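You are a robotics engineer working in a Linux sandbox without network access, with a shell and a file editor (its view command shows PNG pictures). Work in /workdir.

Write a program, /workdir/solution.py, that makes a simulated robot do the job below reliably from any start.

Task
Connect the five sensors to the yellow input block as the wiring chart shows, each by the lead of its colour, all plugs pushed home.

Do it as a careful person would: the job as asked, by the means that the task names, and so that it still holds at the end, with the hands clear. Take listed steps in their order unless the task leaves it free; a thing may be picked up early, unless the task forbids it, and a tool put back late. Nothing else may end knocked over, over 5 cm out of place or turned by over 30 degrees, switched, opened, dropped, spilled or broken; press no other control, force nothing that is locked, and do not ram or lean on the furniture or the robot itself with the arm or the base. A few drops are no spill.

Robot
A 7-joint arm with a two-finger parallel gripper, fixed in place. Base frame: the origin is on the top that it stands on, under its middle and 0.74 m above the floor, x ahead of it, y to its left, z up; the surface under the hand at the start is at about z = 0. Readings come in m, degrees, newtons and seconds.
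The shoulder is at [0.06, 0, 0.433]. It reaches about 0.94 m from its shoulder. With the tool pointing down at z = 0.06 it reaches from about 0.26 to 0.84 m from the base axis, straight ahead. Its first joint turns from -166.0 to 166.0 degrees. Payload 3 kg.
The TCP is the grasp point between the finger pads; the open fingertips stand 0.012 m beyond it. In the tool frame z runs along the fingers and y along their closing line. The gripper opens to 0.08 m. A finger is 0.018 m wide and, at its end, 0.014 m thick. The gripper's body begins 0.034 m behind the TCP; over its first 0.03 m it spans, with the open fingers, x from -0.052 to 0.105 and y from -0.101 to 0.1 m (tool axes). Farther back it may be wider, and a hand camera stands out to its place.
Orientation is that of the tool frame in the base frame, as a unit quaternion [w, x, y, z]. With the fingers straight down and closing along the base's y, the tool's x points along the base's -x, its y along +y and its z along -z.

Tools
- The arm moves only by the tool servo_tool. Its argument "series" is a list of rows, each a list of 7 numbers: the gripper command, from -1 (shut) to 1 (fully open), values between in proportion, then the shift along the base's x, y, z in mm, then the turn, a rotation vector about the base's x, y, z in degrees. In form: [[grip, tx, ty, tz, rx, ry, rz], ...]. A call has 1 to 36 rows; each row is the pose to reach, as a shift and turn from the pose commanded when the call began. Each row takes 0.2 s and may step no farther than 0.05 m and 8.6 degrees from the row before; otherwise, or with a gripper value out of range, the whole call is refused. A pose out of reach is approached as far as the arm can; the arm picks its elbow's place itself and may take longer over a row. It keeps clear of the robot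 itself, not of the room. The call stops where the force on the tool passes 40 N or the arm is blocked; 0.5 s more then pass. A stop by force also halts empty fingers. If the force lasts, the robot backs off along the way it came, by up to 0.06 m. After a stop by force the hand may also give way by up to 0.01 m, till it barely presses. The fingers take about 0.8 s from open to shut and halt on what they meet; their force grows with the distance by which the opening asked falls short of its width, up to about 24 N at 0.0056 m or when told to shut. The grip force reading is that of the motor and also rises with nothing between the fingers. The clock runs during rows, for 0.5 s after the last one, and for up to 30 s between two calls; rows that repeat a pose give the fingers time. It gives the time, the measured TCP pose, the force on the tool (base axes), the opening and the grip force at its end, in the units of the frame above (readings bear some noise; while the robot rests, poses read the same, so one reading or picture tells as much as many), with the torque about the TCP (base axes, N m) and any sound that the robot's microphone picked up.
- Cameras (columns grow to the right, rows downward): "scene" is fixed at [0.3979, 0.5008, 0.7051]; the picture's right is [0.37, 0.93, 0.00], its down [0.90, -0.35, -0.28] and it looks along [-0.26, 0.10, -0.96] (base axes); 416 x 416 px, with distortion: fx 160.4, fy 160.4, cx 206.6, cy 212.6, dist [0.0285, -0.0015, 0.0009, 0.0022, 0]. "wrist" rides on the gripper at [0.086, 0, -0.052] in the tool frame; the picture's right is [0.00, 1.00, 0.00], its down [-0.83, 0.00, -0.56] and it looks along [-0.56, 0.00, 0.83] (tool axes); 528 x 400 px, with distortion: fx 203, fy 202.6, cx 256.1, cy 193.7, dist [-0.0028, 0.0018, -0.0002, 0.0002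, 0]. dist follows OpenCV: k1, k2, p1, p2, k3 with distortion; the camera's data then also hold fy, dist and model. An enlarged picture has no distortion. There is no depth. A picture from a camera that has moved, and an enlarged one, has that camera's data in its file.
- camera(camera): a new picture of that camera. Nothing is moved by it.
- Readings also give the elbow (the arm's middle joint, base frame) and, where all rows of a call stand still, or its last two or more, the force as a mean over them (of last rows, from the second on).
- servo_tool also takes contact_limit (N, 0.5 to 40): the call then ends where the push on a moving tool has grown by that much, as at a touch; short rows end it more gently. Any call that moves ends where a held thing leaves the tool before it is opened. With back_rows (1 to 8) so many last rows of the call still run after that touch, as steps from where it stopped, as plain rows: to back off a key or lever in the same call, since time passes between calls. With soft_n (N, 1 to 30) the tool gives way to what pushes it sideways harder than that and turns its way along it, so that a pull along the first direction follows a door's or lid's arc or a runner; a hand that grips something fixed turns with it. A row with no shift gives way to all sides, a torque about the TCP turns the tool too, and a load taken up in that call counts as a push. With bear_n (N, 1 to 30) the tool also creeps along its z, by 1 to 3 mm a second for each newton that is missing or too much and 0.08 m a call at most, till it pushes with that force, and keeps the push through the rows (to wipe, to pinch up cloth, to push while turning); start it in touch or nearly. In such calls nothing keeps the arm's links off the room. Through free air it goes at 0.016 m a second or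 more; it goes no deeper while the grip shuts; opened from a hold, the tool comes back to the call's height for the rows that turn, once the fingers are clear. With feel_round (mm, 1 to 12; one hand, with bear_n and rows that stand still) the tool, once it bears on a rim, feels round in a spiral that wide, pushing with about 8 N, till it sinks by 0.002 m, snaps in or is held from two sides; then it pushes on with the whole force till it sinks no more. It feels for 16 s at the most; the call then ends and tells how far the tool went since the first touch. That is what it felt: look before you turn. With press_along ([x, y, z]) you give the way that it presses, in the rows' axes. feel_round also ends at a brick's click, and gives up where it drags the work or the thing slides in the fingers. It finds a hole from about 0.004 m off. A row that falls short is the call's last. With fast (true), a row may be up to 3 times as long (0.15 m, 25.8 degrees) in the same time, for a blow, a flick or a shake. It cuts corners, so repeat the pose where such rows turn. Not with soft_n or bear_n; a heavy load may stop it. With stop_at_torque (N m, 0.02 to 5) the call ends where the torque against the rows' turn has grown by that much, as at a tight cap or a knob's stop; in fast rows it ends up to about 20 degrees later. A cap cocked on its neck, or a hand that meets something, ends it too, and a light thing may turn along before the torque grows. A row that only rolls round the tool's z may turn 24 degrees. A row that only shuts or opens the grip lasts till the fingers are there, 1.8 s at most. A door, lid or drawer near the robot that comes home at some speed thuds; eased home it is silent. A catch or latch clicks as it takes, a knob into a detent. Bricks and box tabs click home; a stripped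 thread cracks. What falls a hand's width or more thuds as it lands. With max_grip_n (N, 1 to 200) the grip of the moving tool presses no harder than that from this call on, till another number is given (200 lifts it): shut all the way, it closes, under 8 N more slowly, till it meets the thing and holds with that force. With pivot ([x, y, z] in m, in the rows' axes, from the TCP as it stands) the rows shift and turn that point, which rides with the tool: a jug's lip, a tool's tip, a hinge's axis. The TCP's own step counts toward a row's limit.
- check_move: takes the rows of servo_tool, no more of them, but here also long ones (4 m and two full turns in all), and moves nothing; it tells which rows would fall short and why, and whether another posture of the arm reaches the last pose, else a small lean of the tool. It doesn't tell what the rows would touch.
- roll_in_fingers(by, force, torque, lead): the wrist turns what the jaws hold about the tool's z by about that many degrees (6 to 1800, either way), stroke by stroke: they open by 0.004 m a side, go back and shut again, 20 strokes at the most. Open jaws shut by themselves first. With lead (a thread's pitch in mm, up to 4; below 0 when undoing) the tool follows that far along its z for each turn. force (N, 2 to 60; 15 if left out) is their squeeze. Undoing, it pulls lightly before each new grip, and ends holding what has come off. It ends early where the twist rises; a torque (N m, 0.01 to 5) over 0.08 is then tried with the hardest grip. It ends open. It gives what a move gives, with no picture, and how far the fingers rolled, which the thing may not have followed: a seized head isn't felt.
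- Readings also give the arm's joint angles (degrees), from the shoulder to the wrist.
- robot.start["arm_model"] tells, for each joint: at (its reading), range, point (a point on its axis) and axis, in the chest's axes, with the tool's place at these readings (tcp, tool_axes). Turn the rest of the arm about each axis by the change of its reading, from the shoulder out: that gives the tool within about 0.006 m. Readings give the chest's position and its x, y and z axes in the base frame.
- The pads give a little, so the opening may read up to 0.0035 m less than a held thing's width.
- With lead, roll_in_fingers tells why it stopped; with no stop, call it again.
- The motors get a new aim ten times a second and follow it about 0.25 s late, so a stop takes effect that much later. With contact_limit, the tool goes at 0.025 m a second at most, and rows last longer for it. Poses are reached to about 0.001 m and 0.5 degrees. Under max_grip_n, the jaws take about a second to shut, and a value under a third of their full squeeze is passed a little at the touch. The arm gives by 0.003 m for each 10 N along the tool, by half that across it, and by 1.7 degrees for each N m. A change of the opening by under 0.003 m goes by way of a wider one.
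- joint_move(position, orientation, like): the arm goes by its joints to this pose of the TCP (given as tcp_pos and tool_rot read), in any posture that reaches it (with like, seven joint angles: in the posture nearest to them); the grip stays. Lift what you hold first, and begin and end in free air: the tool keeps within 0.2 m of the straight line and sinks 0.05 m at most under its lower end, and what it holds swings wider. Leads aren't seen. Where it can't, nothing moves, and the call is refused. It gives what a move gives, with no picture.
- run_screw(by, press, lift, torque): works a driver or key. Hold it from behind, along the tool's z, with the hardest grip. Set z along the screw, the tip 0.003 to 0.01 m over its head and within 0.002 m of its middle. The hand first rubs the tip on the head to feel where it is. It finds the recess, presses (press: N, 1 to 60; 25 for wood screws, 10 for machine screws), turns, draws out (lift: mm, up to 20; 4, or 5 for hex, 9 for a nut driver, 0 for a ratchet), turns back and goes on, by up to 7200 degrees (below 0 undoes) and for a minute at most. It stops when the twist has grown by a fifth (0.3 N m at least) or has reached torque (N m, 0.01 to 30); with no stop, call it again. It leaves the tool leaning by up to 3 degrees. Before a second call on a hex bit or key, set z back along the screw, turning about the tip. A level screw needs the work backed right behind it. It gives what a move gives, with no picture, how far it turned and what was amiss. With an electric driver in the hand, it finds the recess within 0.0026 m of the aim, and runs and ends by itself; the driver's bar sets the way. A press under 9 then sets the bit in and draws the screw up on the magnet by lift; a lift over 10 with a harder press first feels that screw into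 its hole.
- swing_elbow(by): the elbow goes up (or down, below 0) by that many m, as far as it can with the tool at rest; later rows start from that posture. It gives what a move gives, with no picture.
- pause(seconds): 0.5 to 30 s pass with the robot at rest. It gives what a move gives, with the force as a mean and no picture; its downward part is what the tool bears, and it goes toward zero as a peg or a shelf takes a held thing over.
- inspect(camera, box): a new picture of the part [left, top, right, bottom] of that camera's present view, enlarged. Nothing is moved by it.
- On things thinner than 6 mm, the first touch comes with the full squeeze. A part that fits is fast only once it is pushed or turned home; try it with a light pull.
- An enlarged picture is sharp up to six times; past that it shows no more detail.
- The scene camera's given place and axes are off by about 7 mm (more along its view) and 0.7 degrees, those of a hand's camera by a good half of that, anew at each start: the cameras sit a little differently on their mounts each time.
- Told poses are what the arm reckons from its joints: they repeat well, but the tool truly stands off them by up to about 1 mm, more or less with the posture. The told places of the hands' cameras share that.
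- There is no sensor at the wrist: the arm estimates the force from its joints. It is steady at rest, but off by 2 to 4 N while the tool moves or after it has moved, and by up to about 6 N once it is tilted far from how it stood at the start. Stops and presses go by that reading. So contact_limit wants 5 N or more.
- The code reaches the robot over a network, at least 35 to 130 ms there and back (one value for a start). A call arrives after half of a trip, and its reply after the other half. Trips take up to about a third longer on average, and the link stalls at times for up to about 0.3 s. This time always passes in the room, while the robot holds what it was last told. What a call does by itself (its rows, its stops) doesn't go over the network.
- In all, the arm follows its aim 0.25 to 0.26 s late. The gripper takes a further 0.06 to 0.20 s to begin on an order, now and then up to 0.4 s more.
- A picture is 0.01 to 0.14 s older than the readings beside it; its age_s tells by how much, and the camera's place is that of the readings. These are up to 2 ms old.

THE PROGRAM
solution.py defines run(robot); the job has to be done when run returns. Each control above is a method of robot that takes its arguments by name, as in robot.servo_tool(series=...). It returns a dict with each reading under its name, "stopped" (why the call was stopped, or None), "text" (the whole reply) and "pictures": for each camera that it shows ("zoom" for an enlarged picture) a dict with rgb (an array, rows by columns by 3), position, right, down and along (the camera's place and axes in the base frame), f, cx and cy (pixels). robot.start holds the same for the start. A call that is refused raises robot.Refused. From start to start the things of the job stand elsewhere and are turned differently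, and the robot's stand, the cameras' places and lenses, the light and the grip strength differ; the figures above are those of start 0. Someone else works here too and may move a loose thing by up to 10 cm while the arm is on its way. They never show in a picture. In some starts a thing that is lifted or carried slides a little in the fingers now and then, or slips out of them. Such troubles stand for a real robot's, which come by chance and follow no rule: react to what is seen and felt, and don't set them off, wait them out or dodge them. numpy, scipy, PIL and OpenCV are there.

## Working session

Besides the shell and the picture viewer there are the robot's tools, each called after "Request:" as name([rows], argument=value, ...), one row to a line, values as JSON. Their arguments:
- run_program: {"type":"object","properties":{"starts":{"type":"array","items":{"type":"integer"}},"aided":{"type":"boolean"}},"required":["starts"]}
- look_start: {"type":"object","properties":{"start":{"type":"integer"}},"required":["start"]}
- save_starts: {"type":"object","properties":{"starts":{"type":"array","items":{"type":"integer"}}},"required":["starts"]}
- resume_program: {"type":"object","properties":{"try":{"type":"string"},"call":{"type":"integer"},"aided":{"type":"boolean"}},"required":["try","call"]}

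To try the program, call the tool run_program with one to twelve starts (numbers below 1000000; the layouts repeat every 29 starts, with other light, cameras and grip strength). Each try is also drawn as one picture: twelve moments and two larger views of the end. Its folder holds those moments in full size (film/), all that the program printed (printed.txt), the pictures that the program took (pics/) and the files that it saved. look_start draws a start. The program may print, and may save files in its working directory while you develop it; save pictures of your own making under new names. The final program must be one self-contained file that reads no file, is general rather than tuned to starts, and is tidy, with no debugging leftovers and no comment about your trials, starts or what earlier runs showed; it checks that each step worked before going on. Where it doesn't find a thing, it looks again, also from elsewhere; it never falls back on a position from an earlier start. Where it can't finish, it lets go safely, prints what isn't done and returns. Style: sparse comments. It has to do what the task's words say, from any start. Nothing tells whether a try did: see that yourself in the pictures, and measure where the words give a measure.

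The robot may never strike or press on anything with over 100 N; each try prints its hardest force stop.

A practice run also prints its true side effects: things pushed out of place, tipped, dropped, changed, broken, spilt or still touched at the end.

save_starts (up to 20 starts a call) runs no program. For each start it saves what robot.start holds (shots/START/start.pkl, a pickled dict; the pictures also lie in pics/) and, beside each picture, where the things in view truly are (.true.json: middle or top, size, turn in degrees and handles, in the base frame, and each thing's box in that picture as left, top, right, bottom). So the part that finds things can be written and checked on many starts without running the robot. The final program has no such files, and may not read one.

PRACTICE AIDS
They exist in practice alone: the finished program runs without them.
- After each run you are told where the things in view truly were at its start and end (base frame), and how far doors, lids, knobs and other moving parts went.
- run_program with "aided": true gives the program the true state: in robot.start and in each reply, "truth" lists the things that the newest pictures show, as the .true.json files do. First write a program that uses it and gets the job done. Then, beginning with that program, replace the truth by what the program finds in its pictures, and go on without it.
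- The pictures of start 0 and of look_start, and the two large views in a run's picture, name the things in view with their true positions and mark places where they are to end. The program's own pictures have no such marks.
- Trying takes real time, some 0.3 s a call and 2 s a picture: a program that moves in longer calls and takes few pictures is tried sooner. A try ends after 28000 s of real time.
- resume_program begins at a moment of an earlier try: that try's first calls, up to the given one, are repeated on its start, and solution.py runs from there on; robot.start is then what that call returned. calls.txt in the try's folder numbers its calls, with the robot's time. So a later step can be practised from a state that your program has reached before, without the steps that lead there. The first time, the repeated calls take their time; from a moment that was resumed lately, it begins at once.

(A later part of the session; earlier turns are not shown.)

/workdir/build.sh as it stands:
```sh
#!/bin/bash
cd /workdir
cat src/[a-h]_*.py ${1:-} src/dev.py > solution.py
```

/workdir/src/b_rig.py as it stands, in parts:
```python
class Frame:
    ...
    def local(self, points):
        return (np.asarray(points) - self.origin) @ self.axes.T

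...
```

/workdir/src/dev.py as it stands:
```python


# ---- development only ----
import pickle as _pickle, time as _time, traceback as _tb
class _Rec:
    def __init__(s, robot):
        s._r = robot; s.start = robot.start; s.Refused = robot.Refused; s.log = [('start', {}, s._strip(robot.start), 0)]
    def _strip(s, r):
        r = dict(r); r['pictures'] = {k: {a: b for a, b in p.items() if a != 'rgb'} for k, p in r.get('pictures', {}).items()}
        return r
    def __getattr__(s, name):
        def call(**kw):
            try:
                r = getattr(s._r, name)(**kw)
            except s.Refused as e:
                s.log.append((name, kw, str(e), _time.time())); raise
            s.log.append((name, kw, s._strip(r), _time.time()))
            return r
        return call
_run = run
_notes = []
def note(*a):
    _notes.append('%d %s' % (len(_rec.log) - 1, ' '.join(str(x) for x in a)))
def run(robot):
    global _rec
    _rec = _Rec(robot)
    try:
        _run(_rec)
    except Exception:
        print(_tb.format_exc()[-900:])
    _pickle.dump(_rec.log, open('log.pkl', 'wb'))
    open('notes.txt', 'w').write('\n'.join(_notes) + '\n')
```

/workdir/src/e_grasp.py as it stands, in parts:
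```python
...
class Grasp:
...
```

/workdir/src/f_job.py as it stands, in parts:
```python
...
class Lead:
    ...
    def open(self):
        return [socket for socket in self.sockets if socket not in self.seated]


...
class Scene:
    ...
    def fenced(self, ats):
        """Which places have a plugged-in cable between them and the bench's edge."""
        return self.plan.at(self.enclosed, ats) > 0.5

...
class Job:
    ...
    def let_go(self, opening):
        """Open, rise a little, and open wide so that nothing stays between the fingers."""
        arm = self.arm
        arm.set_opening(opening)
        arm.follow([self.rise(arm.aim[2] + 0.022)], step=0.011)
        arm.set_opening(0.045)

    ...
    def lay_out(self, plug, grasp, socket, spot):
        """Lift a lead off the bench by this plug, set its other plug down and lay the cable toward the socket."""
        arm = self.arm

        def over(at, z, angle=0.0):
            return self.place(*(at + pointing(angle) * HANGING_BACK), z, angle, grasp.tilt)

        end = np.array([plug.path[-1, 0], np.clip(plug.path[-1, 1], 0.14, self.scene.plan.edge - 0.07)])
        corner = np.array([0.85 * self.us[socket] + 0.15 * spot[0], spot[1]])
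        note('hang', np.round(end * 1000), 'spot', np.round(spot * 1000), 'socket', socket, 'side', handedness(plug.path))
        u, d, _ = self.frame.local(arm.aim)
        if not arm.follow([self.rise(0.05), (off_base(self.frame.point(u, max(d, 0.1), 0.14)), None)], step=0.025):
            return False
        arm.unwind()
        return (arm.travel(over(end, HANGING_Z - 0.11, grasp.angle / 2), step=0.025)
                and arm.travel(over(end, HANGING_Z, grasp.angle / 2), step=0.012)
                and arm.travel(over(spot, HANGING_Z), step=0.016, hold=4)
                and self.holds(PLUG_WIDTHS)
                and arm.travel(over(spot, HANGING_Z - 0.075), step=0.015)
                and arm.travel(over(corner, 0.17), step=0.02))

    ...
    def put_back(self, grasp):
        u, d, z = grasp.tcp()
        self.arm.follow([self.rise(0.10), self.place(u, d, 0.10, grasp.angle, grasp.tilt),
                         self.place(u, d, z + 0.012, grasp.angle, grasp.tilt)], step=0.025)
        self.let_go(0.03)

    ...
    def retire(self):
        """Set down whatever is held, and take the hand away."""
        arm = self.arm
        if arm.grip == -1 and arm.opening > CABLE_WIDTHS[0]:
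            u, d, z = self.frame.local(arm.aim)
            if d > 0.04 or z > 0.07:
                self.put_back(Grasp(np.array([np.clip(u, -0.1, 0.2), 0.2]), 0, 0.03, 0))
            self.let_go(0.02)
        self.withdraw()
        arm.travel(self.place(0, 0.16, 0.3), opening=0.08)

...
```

```bash
cd /workdir && python3 - <<'EOF'
def sub(path, old, new, count=1):
    s=open(path).read()
    assert old in s, (path, old[:60])
    open(path,'w').write(s.replace(old,new,count))
F='src/f_job.py'
sub(F,'''        end = np.array([plug.path[-1, 0], np.clip(plug.path[-1, 1], 0.14, self.scene.plan.edge - 0.07)])
''','''        nearest = 0.22 if self.scene.fenced(plug.path[-8:]).any() else 0.14
        end = np.array([plug.path[-1, 0], np.clip(plug.path[-1, 1], nearest, self.scene.plan.edge - 0.07)])
''')
sub(F,'''            u, d, z = self.frame.local(arm.aim)
            if d > 0.04 or z > 0.07:
                self.put_back(Grasp(np.array([np.clip(u, -0.1, 0.2), 0.2]), 0, 0.03, 0))
            self.let_go(0.02)
''','''            u, d, z = self.frame.local(arm.aim)
            if d < 0.025 and z < 0.07:
                self.let_go(0.02)
            else:
                self.put_back(Grasp(np.array([np.clip(u, -0.1, 0.2), 0.2]), 0, 0.03, 0))
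''')
EOF
./build.sh; mkdir -p old/src3; cp src/*.py old/src3
```

```text
(no output)
```

Request:
run_program(starts=[0,3,4,6,7,8,10,11,13,14])

```text
start 0: the program ran to its end; ended at 444 s after 375 calls; force stops 0; side effects: none; picture: runs/021_start0/film.png
truly, at the start (base frame, m): red lead middle [0.414, 0.358, 0.002]; red plug middle [0.341, 0.448, 0.006], turned 29.0 degrees; red plug middle [0.378, 0.468, 0.006], turned 29.0 degrees; yellow lead middle [0.234, 0.184, 0.002]; yellow plug middle [0.136, 0.245, 0.006], turned 48.0 degrees; yellow plug middle [0.164, 0.276, 0.006], turned 48.0 degrees; blue lead middle [0.512, 0.409, 0.002]; blue plug middle [0.43, 0.491, 0.006], turned 34.0 degrees; blue plug middle [0.465, 0.515, 0.006], turned 34.0 degrees; white lead middle [0.352, 0.285, 0.004]; white plug middle [0.289, 0.377, 0.006], turned 22.0 degrees; white plug middle [0.324, 0.402, 0.006], turned 19.0 degrees; orange lead middle [0.337, 0.211, 0.003]; orange plug middle [0.239, 0.285, 0.006], turned 43.0 degrees; orange plug middle [0.281, 0.303, 0.006], turned 49.0 degrees; wiring chart middle [0.162, 0.562, 0.145], turned 46.0 degrees
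truly, at the end (base frame, m): red lead middle [0.272, 0.353, 0.027]; red plug middle [0.113, 0.304, 0.045], turned 45.0 degrees; red plug middle [0.321, 0.513, 0.045], turned 45.0 degrees; yellow lead middle [0.303, 0.382, 0.025]; yellow plug middle [0.144, 0.336, 0.045], turned 45.0 degrees; yellow plug middle [0.346, 0.538, 0.045], turned 45.0 degrees; blue lead middle [0.334, 0.43, 0.024]; blue plug middle [0.176, 0.368, 0.045], turned 46.0 degrees; blue plug middle [0.395, 0.587, 0.045], turned 45.0 degrees; white lead middle [0.327, 0.366, 0.022]; white plug middle [0.208, 0.4, 0.045], turned 46.0 degrees; white plug middle [0.297, 0.488, 0.045], turned 45.0 degrees; orange lead middle [0.376, 0.425, 0.02]; orange plug middle [0.24, 0.432, 0.045], turned 45.0 degrees; orange plug middle [0.371, 0.563, 0.045], turned 45.0 degrees; wiring chart middle [0.162, 0.562, 0.145], turned 46.0 degrees
All five leads are connected and all ten plugs are home.
setbacks [0.5, 0.0, 1.0, 0.0, 0.5]

start 3: the program ran to its end; ended at 662 s after 527 calls; force stops 0; side effects: none; picture: runs/021_start3/film.png
truly, at the start (base frame, m): red lead middle [0.534, -0.006, 0.002]; red plug middle [0.508, 0.112, 0.006], turned 10.0 degrees; red plug middle [0.547, 0.102, 0.006], turned 3.0 degrees; yellow lead middle [0.3, 0.026, 0.002]; yellow plug middle [0.305, 0.141, 0.006], turned 8.0 degrees; blue lead middle [0.613, 0.022, 0.002]; blue plug middle [0.6, 0.135, 0.006], turned -4.0 degrees; blue plug middle [0.642, 0.135, 0.006], turned -6.0 degrees; white lead middle [0.452, -0.013, 0.002]; white plug middle [0.423, 0.1, 0.006], turned 4.0 degrees; white plug middle [0.465, 0.102, 0.006], turned 4.0 degrees; orange lead middle [0.368, 0.023, 0.002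]; orange plug middle [0.345, 0.136, 0.006], turned 1.0 degrees; orange plug middle [0.387, 0.137, 0.006], turned 1.0 degrees
truly, at the end (base frame, m): red lead middle [0.394, 0.109, 0.023]; red plug middle [0.246, 0.185, 0.045], turned 2.0 degrees; red plug middle [0.54, 0.186, 0.045], turned 0.0 degrees; yellow lead middle [0.434, 0.104, 0.03]; yellow plug middle [0.29, 0.186, 0.045], turned 0.0 degrees; yellow plug middle [0.575, 0.186, 0.045], turned 0.0 degrees; blue lead middle [0.49, 0.118, 0.024]; blue plug middle [0.335, 0.186, 0.045], turned 1.0 degrees; blue plug middle [0.645, 0.186, 0.045], turned 0.0 degrees; white lead middle [0.44, 0.078, 0.02]; white plug middle [0.38, 0.186, 0.044], turned 0.0 degrees; white plug middle [0.505, 0.186, 0.045], turned 0.0 degrees; orange lead middle [0.517, 0.084, 0.022]; orange plug middle [0.425, 0.186, 0.045], turned 0.0 degrees; orange plug middle [0.61, 0.186, 0.045], turned 0.0 degrees; wiring chart middle [0.45, 0.332, 0.145], turned 0.0 degrees
All five leads are connected and all ten plugs are home.
setbacks [1.0, 0.5, 7.0, 0.0, 0.5]

start 4: the program ran to its end; ended at 444 s after 343 calls; force stops 0; side effects: none; picture: runs/021_start4/film.png
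truly, at the start (base frame, m): red lead middle [0.647, 0.024, 0.003]; red plug middle [0.628, 0.131, 0.006], turned -6.0 degrees; red plug middle [0.669, 0.145, 0.006], turned 0.0 degrees; yellow lead middle [0.401, 0.037, 0.002]; yellow plug middle [0.317, 0.116, 0.006], turned 36.0 degrees; yellow plug middle [0.351, 0.141, 0.006], turned 36.0 degrees; blue lead middle [0.776, -0.002, 0.002]; blue plug middle [0.756, 0.112, 0.006], turned 0.0 degrees; white lead middle [0.599, 0.011, 0.003]; white plug middle [0.554, 0.128, 0.006], turned 13.0 degrees; white plug middle [0.592, 0.115, 0.007], turned 22.0 degrees; orange lead middle [0.525, -0.017, 0.002]; orange plug middle [0.448, 0.07, 0.006], turned 31.0 degrees; orange plug middle [0.484, 0.091, 0.006], turned 31.0 degrees
truly, at the end (base frame, m): red lead middle [0.492, 0.108, 0.025]; red plug middle [0.345, 0.186, 0.045], turned 0.0 degrees; red plug middle [0.64, 0.186, 0.045], turned 0.0 degrees; yellow lead middle [0.532, 0.107, 0.022]; yellow plug middle [0.39, 0.186, 0.045], turned 1.0 degrees; yellow plug middle [0.675, 0.186, 0.045], turned 0.0 degrees; blue lead middle [0.59, 0.118, 0.024]; blue plug middle [0.435, 0.186, 0.045], turned 1.0 degrees; blue plug middle [0.745, 0.186, 0.045], turned 0.0 degrees; white lead middle [0.544, 0.077, 0.022]; white plug middle [0.48, 0.186, 0.045], turned 0.0 degrees; white plug middle [0.605, 0.186, 0.045], turned 0.0 degrees; orange lead middle [0.618, 0.084, 0.02]; orange plug middle [0.525, 0.186, 0.045], turned 0.0 degrees; orange plug middle [0.71, 0.186, 0.045], turned 0.0 degrees; wiring chart middle [0.618, 0.334, 0.145], turned -1.0 degrees
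All five leads are connected and all ten plugs are home.
setbacks [0.5, 2.0, 0.0, 0.0, 0.5]

start 6: the program ran to its end; ended at 337 s after 268 calls; force stops 0; side effects: none; picture: runs/021_start6/film.png
truly, at the start (base frame, m): red lead middle [0.624, -0.041, 0.002]; red plug middle [0.568, 0.061, 0.006], turned 18.0 degrees; red plug middle [0.608, 0.074, 0.006], turned 18.0 degrees; yellow lead middle [0.337, -0.121, 0.002]; yellow plug middle [0.33, -0.005, 0.006], turned -7.0 degrees; yellow plug middle [0.395, -0.016, 0.006], turned -19.0 degrees; blue lead middle [0.727, -0.067, 0.002]; blue plug middle [0.673, 0.035, 0.006], turned 18.0 degrees; blue plug middle [0.713, 0.048, 0.006], turned 18.0 degrees; white lead middle [0.44, -0.069, 0.003]; white plug middle [0.47, 0.036, 0.006], turned -29.0 degrees; white plug middle [0.509, 0.029, 0.006], turned -28.0 degrees; orange lead middle [0.387, -0.029, 0.004]; orange plug middle [0.375, 0.087, 0.006], turned -4.0 degrees; orange plug middle [0.416, 0.082, 0.006], turned -6.0 degrees; wiring chart middle [0.5, 0.282, 0.145], turned 0.0 degrees
truly, at the end (base frame, m): red lead middle [0.442, 0.061, 0.021]; red plug middle [0.295, 0.136, 0.045], turned 0.0 degrees; red plug middle [0.59, 0.136, 0.045], turned 0.0 degrees; yellow lead middle [0.482, 0.057, 0.024]; yellow plug middle [0.34, 0.136, 0.045], turned 0.0 degrees; yellow plug middle [0.625, 0.136, 0.045], turned 0.0 degrees; blue lead middle [0.54, 0.067, 0.027]; blue plug middle [0.385, 0.136, 0.045], turned 0.0 degrees; blue plug middle [0.695, 0.136, 0.045], turned 0.0 degrees; white lead middle [0.488, 0.027, 0.022]; white plug middle [0.43, 0.136, 0.044], turned 1.0 degrees; white plug middle [0.555, 0.136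, 0.045], turned 0.0 degrees; orange lead middle [0.441, -0.166, -0.005]; orange plug middle [0.401, -0.059, 0.007], turned -160.0 degrees; orange plug middle [0.419, -0.061, 0.006], turned -173.0 degrees; wiring chart middle [0.5, 0.282, 0.145], turned 0.0 degrees
Not done: the orange lead is not home in sensor 5 from the left.
Not done: the orange lead is not home in input 4 from the left.
setbacks [0.0, 0.5, 0.0, 0.0, 0.5]

start 7: the program ran to its end; ended at 470 s after 350 calls; force stops 0; side effects: none; picture: runs/021_start7/film.png
truly, at the start (base frame, m): red lead middle [0.525, -0.003, 0.002]; red plug middle [0.527, 0.113, 0.006], turned -11.0 degrees; red plug middle [0.568, 0.104, 0.006], turned -11.0 degrees; yellow lead middle [0.239, 0.02, 0.002]; yellow plug middle [0.258, 0.134, 0.006], turned -20.0 degrees; yellow plug middle [0.297, 0.12, 0.006], turned -20.0 degrees; blue lead middle [0.659, 0.013, 0.002]; blue plug middle [0.667, 0.128, 0.006], turned -15.0 degrees; blue plug middle [0.708, 0.118, 0.006], turned -15.0 degrees; white lead middle [0.423, -0.021, 0.002]; white plug middle [0.424, 0.095, 0.006], turned -11.0 degrees; white plug middle [0.465, 0.087, 0.006], turned -11.0 degrees; orange lead middle [0.354, 0.018, 0.002]; orange plug middle [0.338, 0.133, 0.006], turned -3.0 degrees; orange plug middle [0.38, 0.131, 0.006], turned -3.0 degrees
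truly, at the end (base frame, m): red lead middle [0.393, 0.109, 0.022]; red plug middle [0.246, 0.186, 0.045], turned 2.0 degrees; red plug middle [0.54, 0.186, 0.045], turned 0.0 degrees; yellow lead middle [0.433, 0.107, 0.023]; yellow plug middle [0.29, 0.186, 0.045], turned 1.0 degrees; yellow plug middle [0.575, 0.186, 0.045], turned 0.0 degrees; blue lead middle [0.49, 0.118, 0.025]; blue plug middle [0.335, 0.186, 0.045], turned 1.0 degrees; blue plug middle [0.645, 0.186, 0.045], turned 0.0 degrees; white lead middle [0.441, 0.078, 0.021]; white plug middle [0.38, 0.186, 0.045], turned 0.0 degrees; white plug middle [0.505, 0.186, 0.045], turned 0.0 degrees; orange lead middle [0.515, 0.083, 0.024]; orange plug middle [0.425, 0.186, 0.045], turned 0.0 degrees; orange plug middle [0.61, 0.186, 0.045], turned 0.0 degrees; wiring chart middle [0.45, 0.332, 0.145], turned 0.0 degrees
All five leads are connected and all ten plugs are home.
setbacks [0.5, 0.5, 0.5, 0.0, 0.5]

start 8: the program ran to its end; ended at 424 s after 334 calls; force stops 0; side effects: none; picture: runs/021_start8/film.png
truly, at the start (base frame, m): red lead middle [0.557, -0.005, 0.002]; red plug middle [0.521, 0.106, 0.006], turned 7.0 degrees; red plug middle [0.563, 0.111, 0.006], turned 7.0 degrees; yellow lead middle [0.257, -0.064, 0.002]; yellow plug middle [0.25, 0.051, 0.006], turned -7.0 degrees; yellow plug middle [0.291, 0.046, 0.006], turned -7.0 degrees; blue lead middle [0.638, 0.016, 0.002]; blue plug middle [0.643, 0.132, 0.006], turned -13.0 degrees; blue plug middle [0.684, 0.122, 0.006], turned -13.0 degrees; white lead middle [0.458, 0.012, 0.002]; white plug middle [0.442, 0.127, 0.006], turned -3.0 degrees; white plug middle [0.484, 0.125, 0.006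], turned -3.0 degrees; orange lead middle [0.398, -0.042, 0.002]; orange plug middle [0.354, 0.066, 0.006], turned 12.0 degrees; orange plug middle [0.395, 0.074, 0.006], turned 12.0 degrees
truly, at the end (base frame, m): red lead middle [0.393, 0.108, 0.026]; red plug middle [0.245, 0.185, 0.045], turned 0.0 degrees; red plug middle [0.54, 0.186, 0.045], turned 0.0 degrees; yellow lead middle [0.432, 0.107, 0.022]; yellow plug middle [0.29, 0.186, 0.045], turned 1.0 degrees; yellow plug middle [0.575, 0.186, 0.045], turned 0.0 degrees; blue lead middle [0.49, 0.118, 0.024]; blue plug middle [0.335, 0.186, 0.045], turned 0.0 degrees; blue plug middle [0.645, 0.186, 0.045], turned 0.0 degrees; white lead middle [0.44, 0.077, 0.022]; white plug middle [0.38, 0.186, 0.045], turned 0.0 degrees; white plug middle [0.505, 0.186, 0.045], turned 0.0 degrees; orange lead middle [0.517, 0.084, 0.021]; orange plug middle [0.425, 0.186, 0.045], turned 0.0 degrees; orange plug middle [0.61, 0.186, 0.045], turned 0.0 degrees; wiring chart middle [0.45, 0.332, 0.145], turned 0.0 degrees
All five leads are connected and all ten plugs are home.
setbacks [1.0, 0.0, 0.0, 0.0, 0.5]

start 10: the program ran to its end; ended at 467 s after 362 calls; force stops 0; side effects: none; picture: runs/021_start10/film.png
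truly, at the start (base frame, m): red lead middle [0.525, 0.031, 0.002]; red plug middle [0.52, 0.147, 0.006], turned -8.0 degrees; red plug middle [0.562, 0.14, 0.006], turned -8.0 degrees; yellow lead middle [0.245, 0.032, 0.002]; blue lead middle [0.75, 0.05, 0.002]; blue plug middle [0.676, 0.139, 0.006], turned 29.0 degrees; blue plug middle [0.713, 0.16, 0.006], turned 29.0 degrees; white lead middle [0.463, -0.034, 0.002]; white plug middle [0.428, 0.076, 0.006], turned 7.0 degrees; white plug middle [0.47, 0.081, 0.006], turned 7.0 degrees; orange lead middle [0.405, 0.024, 0.002]; orange plug middle [0.36, 0.122, 0.006], turned 27.0 degrees; orange plug middle [0.398, 0.142, 0.006], turned 27.0 degrees; wiring chart middle [0.45, 0.332, 0.145], turned 0.0 degrees
truly, at the end (base frame, m): red lead middle [0.393, 0.107, 0.028]; red plug middle [0.245, 0.185, 0.045], turned 0.0 degrees; red plug middle [0.54, 0.186, 0.045], turned 0.0 degrees; yellow lead middle [0.433, 0.106, 0.027]; yellow plug middle [0.29, 0.186, 0.045], turned 0.0 degrees; yellow plug middle [0.575, 0.186, 0.045], turned 0.0 degrees; blue lead middle [0.49, 0.118, 0.024]; blue plug middle [0.335, 0.186, 0.045], turned 0.0 degrees; blue plug middle [0.645, 0.186, 0.045], turned 0.0 degrees; white lead middle [0.439, 0.079, 0.018]; white plug middle [0.38, 0.186, 0.045], turned 0.0 degrees; white plug middle [0.505, 0.186, 0.045], turned 0.0 degrees; orange lead middle [0.508, 0.084, 0.024]; orange plug middle [0.425, 0.186, 0.045], turned 0.0 degrees; orange plug middle [0.61, 0.186, 0.045], turned 0.0 degrees; wiring chart middle [0.45, 0.332, 0.145], turned 0.0 degrees
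All five leads are connected and all ten plugs are home.
setbacks [0.5, 0.5, 1.5, 0.0, 0.0]

start 11: the program ran to its end; ended at 339 s after 253 calls; force stops 0; side effects: none; picture: runs/021_start11/film.png
truly, at the start (base frame, m): red lead middle [0.464, 0.368, 0.002]; red plug middle [0.374, 0.44, 0.006], turned 41.0 degrees; red plug middle [0.405, 0.468, 0.006], turned 41.0 degrees; yellow lead middle [0.342, 0.153, 0.002]; yellow plug middle [0.239, 0.206, 0.006], turned 52.0 degrees; yellow plug middle [0.264, 0.239, 0.006], turned 52.0 degrees; blue lead middle [0.523, 0.491, 0.002]; blue plug middle [0.417, 0.538, 0.006], turned 56.0 degrees; blue plug middle [0.441, 0.573, 0.006], turned 56.0 degrees; white lead middle [0.389, 0.308, 0.002]; white plug middle [0.299, 0.379, 0.006], turned 44.0 degrees; white plug middle [0.327, 0.407, 0.006], turned 41.0 degrees; orange lead middle [0.358, 0.28, 0.005]; orange plug middle [0.248, 0.311, 0.006], turned 64.0 degrees; orange plug middle [0.26, 0.342, 0.006], turned 63.0 degrees; wiring chart middle [0.154, 0.553, 0.145], turned 45.0 degrees
truly, at the end (base frame, m): red lead middle [0.272, 0.354, 0.026]; red plug middle [0.113, 0.304, 0.045], turned 44.0 degrees; red plug middle [0.321, 0.513, 0.045], turned 45.0 degrees; yellow lead middle [0.301, 0.38, 0.024]; yellow plug middle [0.145, 0.336, 0.045], turned 45.0 degrees; yellow plug middle [0.346, 0.538, 0.045], turned 45.0 degrees; blue lead middle [0.334, 0.428, 0.027]; blue plug middle [0.176, 0.368, 0.045], turned 46.0 degrees; blue plug middle [0.395, 0.587, 0.045], turned 44.0 degrees; white lead middle [0.389, 0.308, 0.002]; white plug middle [0.299, 0.379, 0.006], turned 43.0 degrees; white plug middle [0.327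, 0.407, 0.006], turned 41.0 degrees; orange lead middle [0.377, 0.424, 0.022]; orange plug middle [0.24, 0.432, 0.045], turned 46.0 degrees; orange plug middle [0.371, 0.563, 0.045], turned 45.0 degrees; wiring chart middle [0.154, 0.553, 0.145], turned 45.0 degrees
Not done: the white lead is not home in sensor 4 from the left.
Not done: the white lead is not home in input 1 from the left.
setbacks [0.0, 0.5, 0.0, 0.0, 0.0]

start 13: the program ran to its end; ended at 465 s after 349 calls; force stops 0; side effects: none; picture: runs/021_start13/film.png
truly, at the start (base frame, m): red lead middle [0.485, 0.423, 0.004]; yellow lead middle [0.388, 0.151, -0.003]; blue lead middle [0.569, 0.547, 0.002]; white lead middle [0.398, 0.349, 0.002]; orange lead middle [0.327, 0.258, 0.019]
truly, at the end (base frame, m): red lead middle [0.272, 0.357, 0.028]; red plug middle [0.321, 0.513, 0.045], turned -135.0 degrees; red plug middle [0.113, 0.304, 0.045], turned -135.0 degrees; yellow lead middle [0.3, 0.381, 0.022]; yellow plug middle [0.145, 0.336, 0.045], turned 45.0 degrees; yellow plug middle [0.346, 0.538, 0.045], turned 45.0 degrees; blue lead middle [0.334, 0.429, 0.025]; blue plug middle [0.176, 0.368, 0.045], turned 45.0 degrees; blue plug middle [0.395, 0.587, 0.045], turned 44.0 degrees; white lead middle [0.327, 0.365, 0.022]; white plug middle [0.208, 0.4, 0.045], turned 45.0 degrees; white plug middle [0.297, 0.488, 0.045], turned 45.0 degrees; orange lead middle [0.379, 0.434, 0.026]; orange plug middle [0.371, 0.562, 0.046], turned -134.0 degrees; orange plug middle [0.24, 0.432, 0.045], turned 45.0 degrees; wiring chart middle [0.155, 0.553, 0.145], turned 45.0 degrees
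All five leads are connected and all ten plugs are home.
setbacks [1.0, 0.5, 0.0, 0.0, 0.5]

start 14: the program ran to its end; ended at 469 s after 353 calls; force stops 0; side effects: none; picture: runs/021_start14/film.png
truly, at the start (base frame, m): red lead middle [0.616, -0.011, 0.002]; red plug middle [0.606, 0.104, 0.006], turned -5.0 degrees; red plug middle [0.648, 0.1, 0.006], turned -5.0 degrees; yellow lead middle [0.318, -0.031, 0.002]; blue lead middle [0.808, -0.018, 0.002]; blue plug middle [0.73, 0.067, 0.006], turned 32.0 degrees; blue plug middle [0.766, 0.09, 0.006], turned 32.0 degrees; white lead middle [0.561, -0.073, 0.002]; white plug middle [0.52, 0.036, 0.006], turned 10.0 degrees; white plug middle [0.562, 0.043, 0.006], turned 10.0 degrees; orange lead middle [0.452, -0.027, 0.002]; orange plug middle [0.417, 0.083, 0.006], turned 7.0 degrees; orange plug middle [0.459, 0.089, 0.006], turned 7.0 degrees; wiring chart middle [0.55, 0.282, 0.145], turned 0.0 degrees
truly, at the end (base frame, m): red lead middle [0.493, 0.059, 0.025]; red plug middle [0.345, 0.136, 0.045], turned 0.0 degrees; red plug middle [0.64, 0.136, 0.045], turned 0.0 degrees; yellow lead middle [0.532, 0.057, 0.022]; yellow plug middle [0.39, 0.136, 0.045], turned 0.0 degrees; yellow plug middle [0.675, 0.136, 0.045], turned 0.0 degrees; blue lead middle [0.59, 0.068, 0.024]; blue plug middle [0.435, 0.136, 0.045], turned 0.0 degrees; blue plug middle [0.745, 0.136, 0.045], turned 0.0 degrees; white lead middle [0.541, 0.027, 0.021]; white plug middle [0.48, 0.136, 0.044], turned 0.0 degrees; white plug middle [0.605, 0.136, 0.045], turned 0.0 degrees; orange lead middle [0.617, 0.034, 0.022]; orange plug middle [0.525, 0.136, 0.045], turned 0.0 degrees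; orange plug middle [0.71, 0.136, 0.045], turned 0.0 degrees; wiring chart middle [0.55, 0.282, 0.145], turned 0.0 degrees
All five leads are connected and all ten plugs are home.
setbacks [0.5, 0.5, 1.0, 0.0, 0.5]
```

```bash
cd /workdir && ls && wc -l src/*.py && cat src/a_base.py src/b_rig.py
```

```text
build.sh
calls.py
chartmove.py
draw.py
explib.py
lk.py
looks.py
nt.sh
old
pics
replay.py
runs
sheet.py
shots
solution.py
src
start0
tmp
top.py
tri.py
  260 src/a_base.py
  193 src/b_rig.py
  116 src/c_chart.py
  241 src/d_leads.py
   32 src/dev.py
  147 src/e_grasp.py
  565 src/f_job.py
    9 src/z_collect.py
 1563 total
"""Wire five sensors to an input block as the chart behind them shows."""
import itertools
from dataclasses import dataclass, field

import cv2
import numpy as np
from scipy import ndimage
from scipy.optimize import least_squares, linear_sum_assignment, minimize
from scipy.spatial.transform import Rotation

UP = np.array([0.0, 0.0, 1.0])
SHOULDER = np.array([0.06, 0.0])

# Sizes of the parts, in m.
BLOCK = (0.182, 0.050, 0.075)
SOCKET_Z = 0.045
SENSOR_PITCH, INPUT_PITCH = 0.045, 0.035
BODY_LENGTH, BODY_RADIUS = 0.028, 0.006
PIN_LENGTH, BOOT_LENGTH = 0.010, 0.010
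CABLE_LENGTH, CABLE_RADIUS = 0.375, 0.002
RIG_SPAN = (-0.255, 0.215)
STEP = 0.005

COLOURS = ('red', 'orange', 'yellow', 'blue', 'white')
HUES = {'red': (-18, 13.5), 'orange': (13.5, 42), 'yellow': (42, 72), 'blue': (203, 245)}


class Stuck(Exception):
    """The job cannot go on."""


def heading(yaw):
    return np.array([np.cos(np.radians(yaw)), np.sin(np.radians(yaw)), 0.0])


def bearing(vector):
    return float(np.degrees(np.arctan2(vector[1], vector[0])))


def wrap(angle):
    return (angle + 180.0) % 360.0 - 180.0


def attitude(yaw, tilt=0.0, roll=0.0):
    """Fingers down, the camera facing along yaw; tilt leans the hand back, roll to its right."""
    return Rotation.from_euler('ZXY', [yaw, roll, -tilt], degrees=True) * Rotation.from_quat([0, 1, 0, 0])


def off_base(position, radius=0.35):
    """The nearest position at this height that the elbow can well fold to."""
    least = np.sqrt(max(radius ** 2 - (1.2 * (position[2] - 0.23)) ** 2, 0))
    offset = position[:2] - SHOULDER
    return np.array([*(SHOULDER + offset * max(1.0, least / np.linalg.norm(offset))), position[2]])


def told_rotation(reply):
    w, x, y, z = reply['tool_rot']
    return Rotation.from_quat([x, y, z, w])


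class Arm:
    """Moves the tool to places given as a position and (yaw, tilt, roll)."""

    def __init__(self, robot):
        self.robot = robot
        self.grip = 1.0
        self.angles = np.zeros(3)
        self.sounds = []
        self._read(robot.start)
        self._adopt()

    def _read(self, reply):
        self.reply = reply
        self.tcp = np.array(reply['tcp_pos'], float)
        self.rotation = told_rotation(reply)
        self.opening = reply['opening']
        self.force = np.array(reply['contact_force'], float)
        if reply.get('heard'):
            self.sounds.append(str(reply['heard']))

    def _adopt(self):
        """Take the measured pose as the commanded one."""
        yaw, roll, tilt = (self.rotation * Rotation.from_quat([0, 1, 0, 0]).inv()).as_euler('ZXY', degrees=True)
        self.aim = self.tcp.copy()
        self.angles = np.array([self.branch(yaw, self.tcp), -tilt, roll])

    @staticmethod
    def branch(yaw, position):
        """The equal yaw that lies in the wrist's range at this position."""
        middle = bearing(position[:2] - SHOULDER) + 45.0
        return middle + wrap(yaw - middle)

    def _poses(self, places, step, turn=7.3):
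        here, angles, poses = self.aim, self.angles, []
        for position, wanted in places:
            position = np.array(position, float)
            target = angles if wanted is None else np.array([self.branch(wanted[0], position), *wanted[1:]], float)
            count = int(max(1, np.ceil(np.linalg.norm(position - here) / step),
                            np.ceil(np.linalg.norm(target - angles) / turn)))
            poses += [(here + (position - here) * k / count, angles + (target - angles) * k / count)
                      for k in range(1, count + 1)]
            here, angles = position, target
        return poses

    def _rows(self, poses):
        back = attitude(*self.angles).inv()
        return [[self.grip, *map(float, (p - self.aim) * 1000),
                 *map(float, (attitude(*a) * back).as_rotvec(degrees=True))] for p, a in poses]

    def follow(self, places, step=0.045, opening=None, hold=0, pressing=False, **options):
        """Go through the places; tells whether the last was reached without a stop."""
        if opening is not None:
            self.grip = float(np.clip(opening / 0.04 - 1, -1, 1))
        poses = self._poses(places, step)
        poses += poses[-1:] * hold
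        while poses:
            count = 1
            while count < min(36, len(poses)) and np.linalg.norm(poses[count][1] - self.angles) < 160:
                count += 1
            part, poses = poses[:count], poses[count:]
            self._read(self.robot.servo_tool(series=self._rows(part), **options))
            self.aim, self.angles = part[-1]
            off = np.linalg.norm(self.tcp - self.aim)
            askew = np.degrees((self.rotation * attitude(*self.angles).inv()).magnitude())
            short = 'out of reach' in self.reply['text'] or (not pressing and (off > 0.006 or askew > 4))
            if self.reply['stopped'] or short or 'bear_n' in options:
                self._adopt()
                return not (self.reply['stopped'] or short)
        return True

    def move(self, position, angles=None, **options):
        return self.follow([(position, angles)], **options)

    def shift(self, offset, **options):
        return self.move(self.aim + offset, **options)

    def set_opening(self, opening):
        self.move(self.aim, opening=opening, pressing=True)

    def reaches(self, places):
        poses = self._poses(places, step=0.5, turn=60.0)
        return 'fall short' not in self.robot.check_move(series=self._rows(poses))['text']

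    def repose(self, position, angles):
        """Go to a place by the joints, into a posture with the elbow up and the wrist unwound."""
        azimuth = bearing(np.array(position[:2]) - SHOULDER)
        like = [azimuth, 10, 0, 140, 0, 30, azimuth - self.branch(angles[0], np.array(position))]
        x, y, z, w = attitude(*angles).as_quat()
        try:
            self._read(self.robot.joint_move(position=[float(c) for c in position],
                                             orientation=[float(c) for c in (w, x, y, z)],
                                             like=[float(c) for c in like]))
        except self.robot.Refused:
            return False
        self._adopt()
        return not self.reply['stopped']

    def unwind(self):
        """Leave a posture with the elbow swung round or the wrist flipped; the tool must be in free air."""
        joints = self.reply['joint angles']
        if abs(joints[2]) > 40 or abs(joints[4]) > 75 or joints[5] < -15:
            note('unwind', np.round(joints))
            if not self.repose(self.aim, self.angles):
                note('unwind farther', self.repose(off_base(self.aim + UP * 0.04, 0.43), self.angles))

    def travel(self, place, **options):
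        """Go to a place in free air, by the joints where a straight move falls short."""
        place = off_base(place[0]), place[1]
        if self.move(*place, **options):
            return True
        note('travel short', self.reply['stopped'], np.round(self.reply['joint angles']))
        return not self.reply['stopped'] and self.repose(*place)


def camera_axes(picture):
    return np.array([picture[name] for name in ('right', 'down', 'along')], float)


class View:
    """A picture without distortion, and the camera's pose corrected by the mount's error."""

    def __init__(self, picture, position, mount_error):
        self.rgb = np.ascontiguousarray(picture['rgb'])
        self.told = position, camera_axes(picture)
        self.f, self.centre = picture['f'], np.array([picture['cx'], picture['cy']])
        self.correct(mount_error)

    def correct(self, error):
        position, axes = self.told
        self.position = position + error[:3] @ axes
        self.axes = Rotation.from_rotvec(error[3:]).as_matrix() @ axes

    def project(self, points):
        local = (np.asarray(points) - self.position) @ self.axes.T
        return self.centre + self.f * local[..., :2] / np.maximum(local[..., 2:], 1e-3)

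    def rays(self, pixels):
        flat = (np.asarray(pixels, float) - self.centre) / self.f
        return np.concatenate([flat, np.ones_like(flat[..., :1])], -1) @ self.axes

    def on_plane(self, pixels, normal, point):
        rays = self.rays(pixels)
        return self.position + rays * (((point - self.position) @ normal) / (rays @ normal))[..., None]

    def sample(self, points):
        """Colours at a grid of points, and which of them are in the picture."""
        pixels = self.project(points).astype(np.float32)
        height, width = self.rgb.shape[:2]
        seen = (pixels >= 0).all(-1) & (pixels[..., 0] <= width - 1) & (pixels[..., 1] <= height - 1)
        pixels = np.clip(pixels, -2, 4000)
        colours = cv2.remap(self.rgb, pixels[..., 0], pixels[..., 1], cv2.INTER_LINEAR, borderMode=cv2.BORDER_REPLICATE)
        return colours.astype(np.float32) / 255, seen


class Eye:
    """The wrist camera."""

    def __init__(self, arm):
        self.arm = arm
        picture = arm.robot.start['pictures']['wrist']
        self.size = np.array(picture['rgb'].shape[1::-1])
        self.f, self.centre = picture['f'], np.array([picture['cx'], picture['cy']])
        self.mount = arm.rotation.inv().apply(np.array(picture['position']) - arm.tcp)
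        self.axes = arm.rotation.inv().apply(camera_axes(picture))
        self.error = np.zeros(6)
        self.gain = np.ones(3, np.float32)

    def tool_place(self, camera, angles):
        """Where the TCP must be for the camera to be at this point."""
        return np.array(camera) - attitude(*angles).apply(self.mount), angles

    def look(self, points=None):
        """A picture enlarged to hold these points, or the whole view."""
        low, high = np.zeros(2), self.size.astype(float)
        if points is not None:
            local = (self.arm.rotation.inv().apply(np.reshape(points, (-1, 3)) - self.arm.tcp) - self.mount) @ self.axes.T
            pixels = np.clip(self.centre + self.f * local[:, :2] / np.maximum(local[:, 2:], 1e-3), low, high)
            half = self.size * max((np.ptp(pixels, axis=0) / self.size).max(), 1 / 6) / 2
            middle = np.clip((pixels.min(0) + pixels.max(0)) / 2, half, self.size - half)
            low, high = middle - half, middle + half
        box = [int(round(c)) for c in (*low, *high)]
        picture = self.arm.robot.inspect(camera='wrist', box=box)['pictures']['zoom']
        return View(picture, self.arm.tcp + self.axes @ self.mount @ camera_axes(picture), self.error)


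def to_hsv(rgb):
    hsv = cv2.cvtColor(np.clip(rgb, 0, None).astype(np.float32), cv2.COLOR_RGB2HSV)
    return np.where(hsv[..., 0] > 320, hsv[..., 0] - 360, hsv[..., 0]), hsv[..., 1], hsv[..., 2]


def has_hue(rgb, colour, saturation=0.42):
    hue, sat, value = to_hsv(rgb)
    return (hue >= HUES[colour][0]) & (hue < HUES[colour][1]) & (sat > saturation) & (value > 0.2)


def is_green(rgb):
    hue, sat, value = to_hsv(rgb)
    return (hue > 105) & (hue < 190) & (sat > 0.12) & (value > 0.12)


class Frame:
    """Coordinates at the rig: u along its face to the right, d out from the face, z up."""

    def __init__(self, origin, yaw):
        self.origin, self.yaw = np.array([origin[0], origin[1], 0.0]), yaw
        self.axes = np.array([heading(yaw - 90), -heading(yaw), UP])

    def point(self, u, d, z):
        return self.origin + np.stack(np.broadcast_arrays(u, d, z), -1) @ self.axes

    def local(self, points):
        return (np.asarray(points) - self.origin) @ self.axes.T

    def box(self, u, d, z):
        return np.array([self.point(*corner) for corner in itertools.product(u, d, z)])


def block_outline(view, frame):
    length, depth, height = BLOCK
    corners = view.project(frame.box((-length / 2, length / 2), (-depth / 2, depth / 2), (0.005, height)))
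    return cv2.convexHull(corners.astype(np.float32))


def find_block(view):
    """The frame of the yellow block's face if the block is wholly in the picture, else None."""
    rgb = view.rgb.astype(np.float32) / 255
    mask = cv2.morphologyEx(has_hue(rgb, 'yellow').astype(np.uint8), cv2.MORPH_CLOSE, np.ones((3, 3)))
    mask = cv2.morphologyEx(ndimage.binary_fill_holes(mask).astype(np.uint8), cv2.MORPH_OPEN, np.ones((5, 5)))
    best, best_overlap = None, 0.8
    for contour in cv2.findContours(mask, cv2.RETR_EXTERNAL, cv2.CHAIN_APPROX_NONE)[0]:
        if cv2.contourArea(contour) < 400 or (view.rays(contour[:, 0])[:, 2] > -0.2).any():
            continue
        hull = cv2.convexHull(contour.astype(np.float32))
        area = cv2.contourArea(hull)

        def misfit(x):
            outline = block_outline(view, Frame(x[:2] / 1000, x[2]))
            common = cv2.intersectConvexConvex(outline, hull)[0]
            return 1 - common / (area + cv2.contourArea(outline) - common)

        spread = view.on_plane(contour[:, 0], UP, UP * 0.05)[:, :2]
        long_side = np.linalg.svd(spread - spread.mean(0), full_matrices=False)[2][0]
        first = np.array([*spread.mean(0) * 1000, bearing(long_side) + 90])
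        fit = minimize(misfit, first, method='Nelder-Mead',
                       options={'initial_simplex': np.vstack([first, first + 8 * np.eye(3)]), 'xatol': 0.1})
        if 1 - fit.fun > best_overlap:
            best, best_overlap = fit.x, 1 - fit.fun
    if best is None:
        return None
    # The sockets face the open bench; the chart stands behind.
    sides = [Frame(best[:2] / 1000 - heading(yaw)[:2] * BLOCK[1] / 2, yaw) for yaw in (best[2], best[2] + 180)]
    u, d = np.meshgrid(np.arange(-0.3, 0.05, 0.005), np.arange(0.03, 0.2, 0.005))
    green = []
    for side in sides:
        colours, seen = view.sample(side.point(u, d, 0))
        green.append((is_green(colours) & seen).mean())
    return sides[int(np.argmax(green))] if max(green) > max(0.4, 1.5 * min(green)) else None


def ring_response(view, frame, u, z, cell):
    """How much each point of a grid on the face looks like the middle of a socket."""
    colours, seen = view.sample(frame.point(u, 0, z))
    radius = np.hypot(*np.mgrid[-0.005:0.00501:cell, -0.005:0.00501:cell])
    ring = np.exp(-0.5 * ((radius - 0.0032) / 0.0004) ** 2)
    disk = (radius < 0.0029).astype(float)
    response = 0
    for image, pattern in ((colours.min(-1), ring), (colours.max(-1), -disk)):
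        pattern = ((pattern - pattern.mean()) / np.linalg.norm(pattern - pattern.mean())).astype(np.float32)
        image = np.log(image + 0.05)
        mean = cv2.blur(image, pattern.shape)
        spread = np.sqrt(np.maximum(cv2.blur(image * image, pattern.shape) - mean * mean, 0) + 0.05 ** 2)
        response = response + cv2.filter2D(image, -1, pattern) / (spread * len(pattern))
    return np.where(seen, response, 0)


def peak_offset(values):
    curve = values[0] - 2 * values[1] + values[2]
    return float(np.clip((values[0] - values[2]) / (2 * curve), -0.5, 0.5)) if curve < 0 else 0.0


def find_sockets(view, frame, middle, pitch, slack):
    """Pixels of the five sockets in a row that is expected about this u, or None."""
    cell = 0.00025
    us = np.arange(middle - 2 * pitch - slack - 0.012, middle + 2 * pitch + slack + 0.012, cell)
    zs = np.arange(SOCKET_Z - 0.022, SOCKET_Z + 0.022, cell)
    response = ring_response(view, frame, *np.meshgrid(us, zs), cell)
    near = ndimage.maximum_filter(response, 9)
    steps = np.arange(-2, 3)
    rows, columns = np.meshgrid(np.arange(36, len(zs) - 36, 2),
                                np.flatnonzero(np.abs(us - middle) <= slack)[::2], indexing='ij')
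    best = (0, None, None)
    for scale, slope in itertools.product(np.arange(0.94, 1.061, 0.012), np.arange(-0.06, 0.061, 0.012)):
        r = rows[..., None] + np.round(steps * pitch * slope / cell).astype(int)
        c = columns[..., None] + np.round(steps * pitch * scale / cell).astype(int)
        score = near[r, c].mean(-1) + near[r, c].min(-1)
        at = np.unravel_index(score.argmax(), score.shape)
        if score[at] > best[0]:
            best = (score[at], r[at], c[at])
    if best[0] < 0.8:
        return None
    found = []
    for r, c in zip(*best[1:]):
        dr, dc = np.unravel_index(response[r - 5:r + 6, c - 5:c + 6].argmax(), (11, 11))
        r, c = r + dr - 5, c + dc - 5
        found.append(frame.point(us[c] + cell * peak_offset(response[r, c - 1:c + 2]), 0,
                                 zs[r] + cell * peak_offset(response[r - 1:r + 2, c])))
    return view.project(np.array(found))


def socket_row(x):
    """Five sockets from (x, y, z, yaw, pitch) of their row."""
    return x[:3] + np.arange(-2, 3)[:, None] * x[4] * heading(x[3] - 90)


def adjust(rows, sightings):
    """Fit both socket rows and the camera mount's error to all sightings."""
    prior = np.concatenate([np.ravel(rows), np.zeros(6)])
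    trust = np.array([0.05, 0.05, 0.0004, 5, 0.00005] * 2 + [0.003] * 3 + [0.007] * 3)
    prior[[2, 7, 4, 9]] = SOCKET_Z, SOCKET_Z, SENSOR_PITCH, INPUT_PITCH

    def residuals(step):
        x = prior + step * trust
        misses = [step]
        for view, row, pixels in sightings:
            view.correct(x[10:])
            sockets = socket_row(x[5 * row:5 * row + 5])
            reach = np.linalg.norm(sockets - view.position, axis=1, keepdims=True)
            misses.append(((view.project(sockets) - pixels) * reach / view.f).ravel() / 0.0003)
        return np.concatenate(misses)

    fit = least_squares(residuals, np.zeros(16), loss='soft_l1', f_scale=2.0)
    x = prior + fit.x * trust
    return x[:10].reshape(2, 5), x[10:], float(np.sqrt(np.mean(residuals(fit.x)[16:] ** 2)) * 0.0003)


@dataclass
class Rig:
    frame: Frame
    sockets: np.ndarray  # the five sensors' from the left, then the five inputs'
    fronts: list  # a square-on view of each row


def search_block(arm, eye):
    """Look round on the spot, then from nearer the base: the room is not known yet."""
    first = arm.angles[0]
    spot = np.array([*arm.aim[:2], max(arm.aim[2], 0.39)])
    arm.move(spot, opening=0.08, hold=1)
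    nearer = np.array([*(spot[:2] * min(1, 0.36 / np.linalg.norm(spot[:2]))), 0.47])
    for position, turn in itertools.product((spot, nearer), (0, 45, 90, 135, -45, -90)):
        if turn or position is nearer:
            arm.move(position, (first + turn, 0, 0), hold=1)
        frame = find_block(eye.look())
        if frame is not None:
            return frame
    raise Stuck('the input block was not found')


def survey(arm, eye):
    """Find the sockets and, by seeing them from several sides, the camera mount's error."""
    frame = search_block(arm, eye)
    rows = np.array([[*frame.point(u, 0, SOCKET_Z), frame.yaw, pitch]
                     for u, pitch in ((-0.24, SENSOR_PITCH), (0.0, INPUT_PITCH))])
    arm.follow([(frame.point(-0.05, 0.16, 0.38), (frame.yaw, 10, 0))])
    sightings, fronts = [], [None, None]
    # row, the camera's offset along it, distance and height, the hand's turn and tilt
    stations = [(1, -0.02, 0.24, 0.15, 0, 28), (0, 0.05, 0.26, 0.15, 0, 28), (0, 0.16, 0.20, 0.17, 40, 10),
                (0, 0.03, 0.14, 0.20, -15, 0), (1, -0.14, 0.17, 0.18, -45, 8), (1, 0.0, 0.13, 0.19, 0, 0),
                (1, 0.10, 0.19, 0.17, 35, 10)]
    spares = [(row, 0.0, d, z, 0, 20) for d, z in ((0.22, 0.16), (0.28, 0.19)) for row in (1, 0)]
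    for number, (row, along, d, z, turn, tilt) in enumerate(stations + spares):
        counts = [sum(s[1] == k for s in sightings) for k in (0, 1)]
        if number >= len(stations) and counts[row] >= 3:
            continue
        own = Frame(rows[row, :2], rows[row, 3])
        slack = 0.010 if counts[row] else 0.035
        arm.move(*eye.tool_place(own.point(along, d, z), (own.yaw + turn, tilt, 0)), hold=1)
        half = 2 * rows[row, 4] + slack + 0.01
        view = eye.look(own.box((-half, half), (0,), (0.02, 0.08)))
        pixels = find_sockets(view, own, 0.0, rows[row, 4], slack)
        if pixels is None:
            continue
        sightings.append((view, row, pixels))
        if fronts[row] is None:
            fronts[row] = view
        rows, eye.error, spread = adjust(rows, sightings)
        if fronts[0] is None:
            rows[0, :4] = *Frame(rows[1, :2], rows[1, 3]).point(-0.24, 0, SOCKET_Z), rows[1, 3]
    if min(sum(s[1] == k for s in sightings) for k in (0, 1)) < 2 or spread > 0.0015:
        raise Stuck('the sockets were not found')
    sockets = np.vstack([socket_row(row) for row in rows])
    return Rig(Frame(sockets[[4, 5]].mean(0), bearing(sockets[-1] - sockets[0]) + 90), sockets, fronts)
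```

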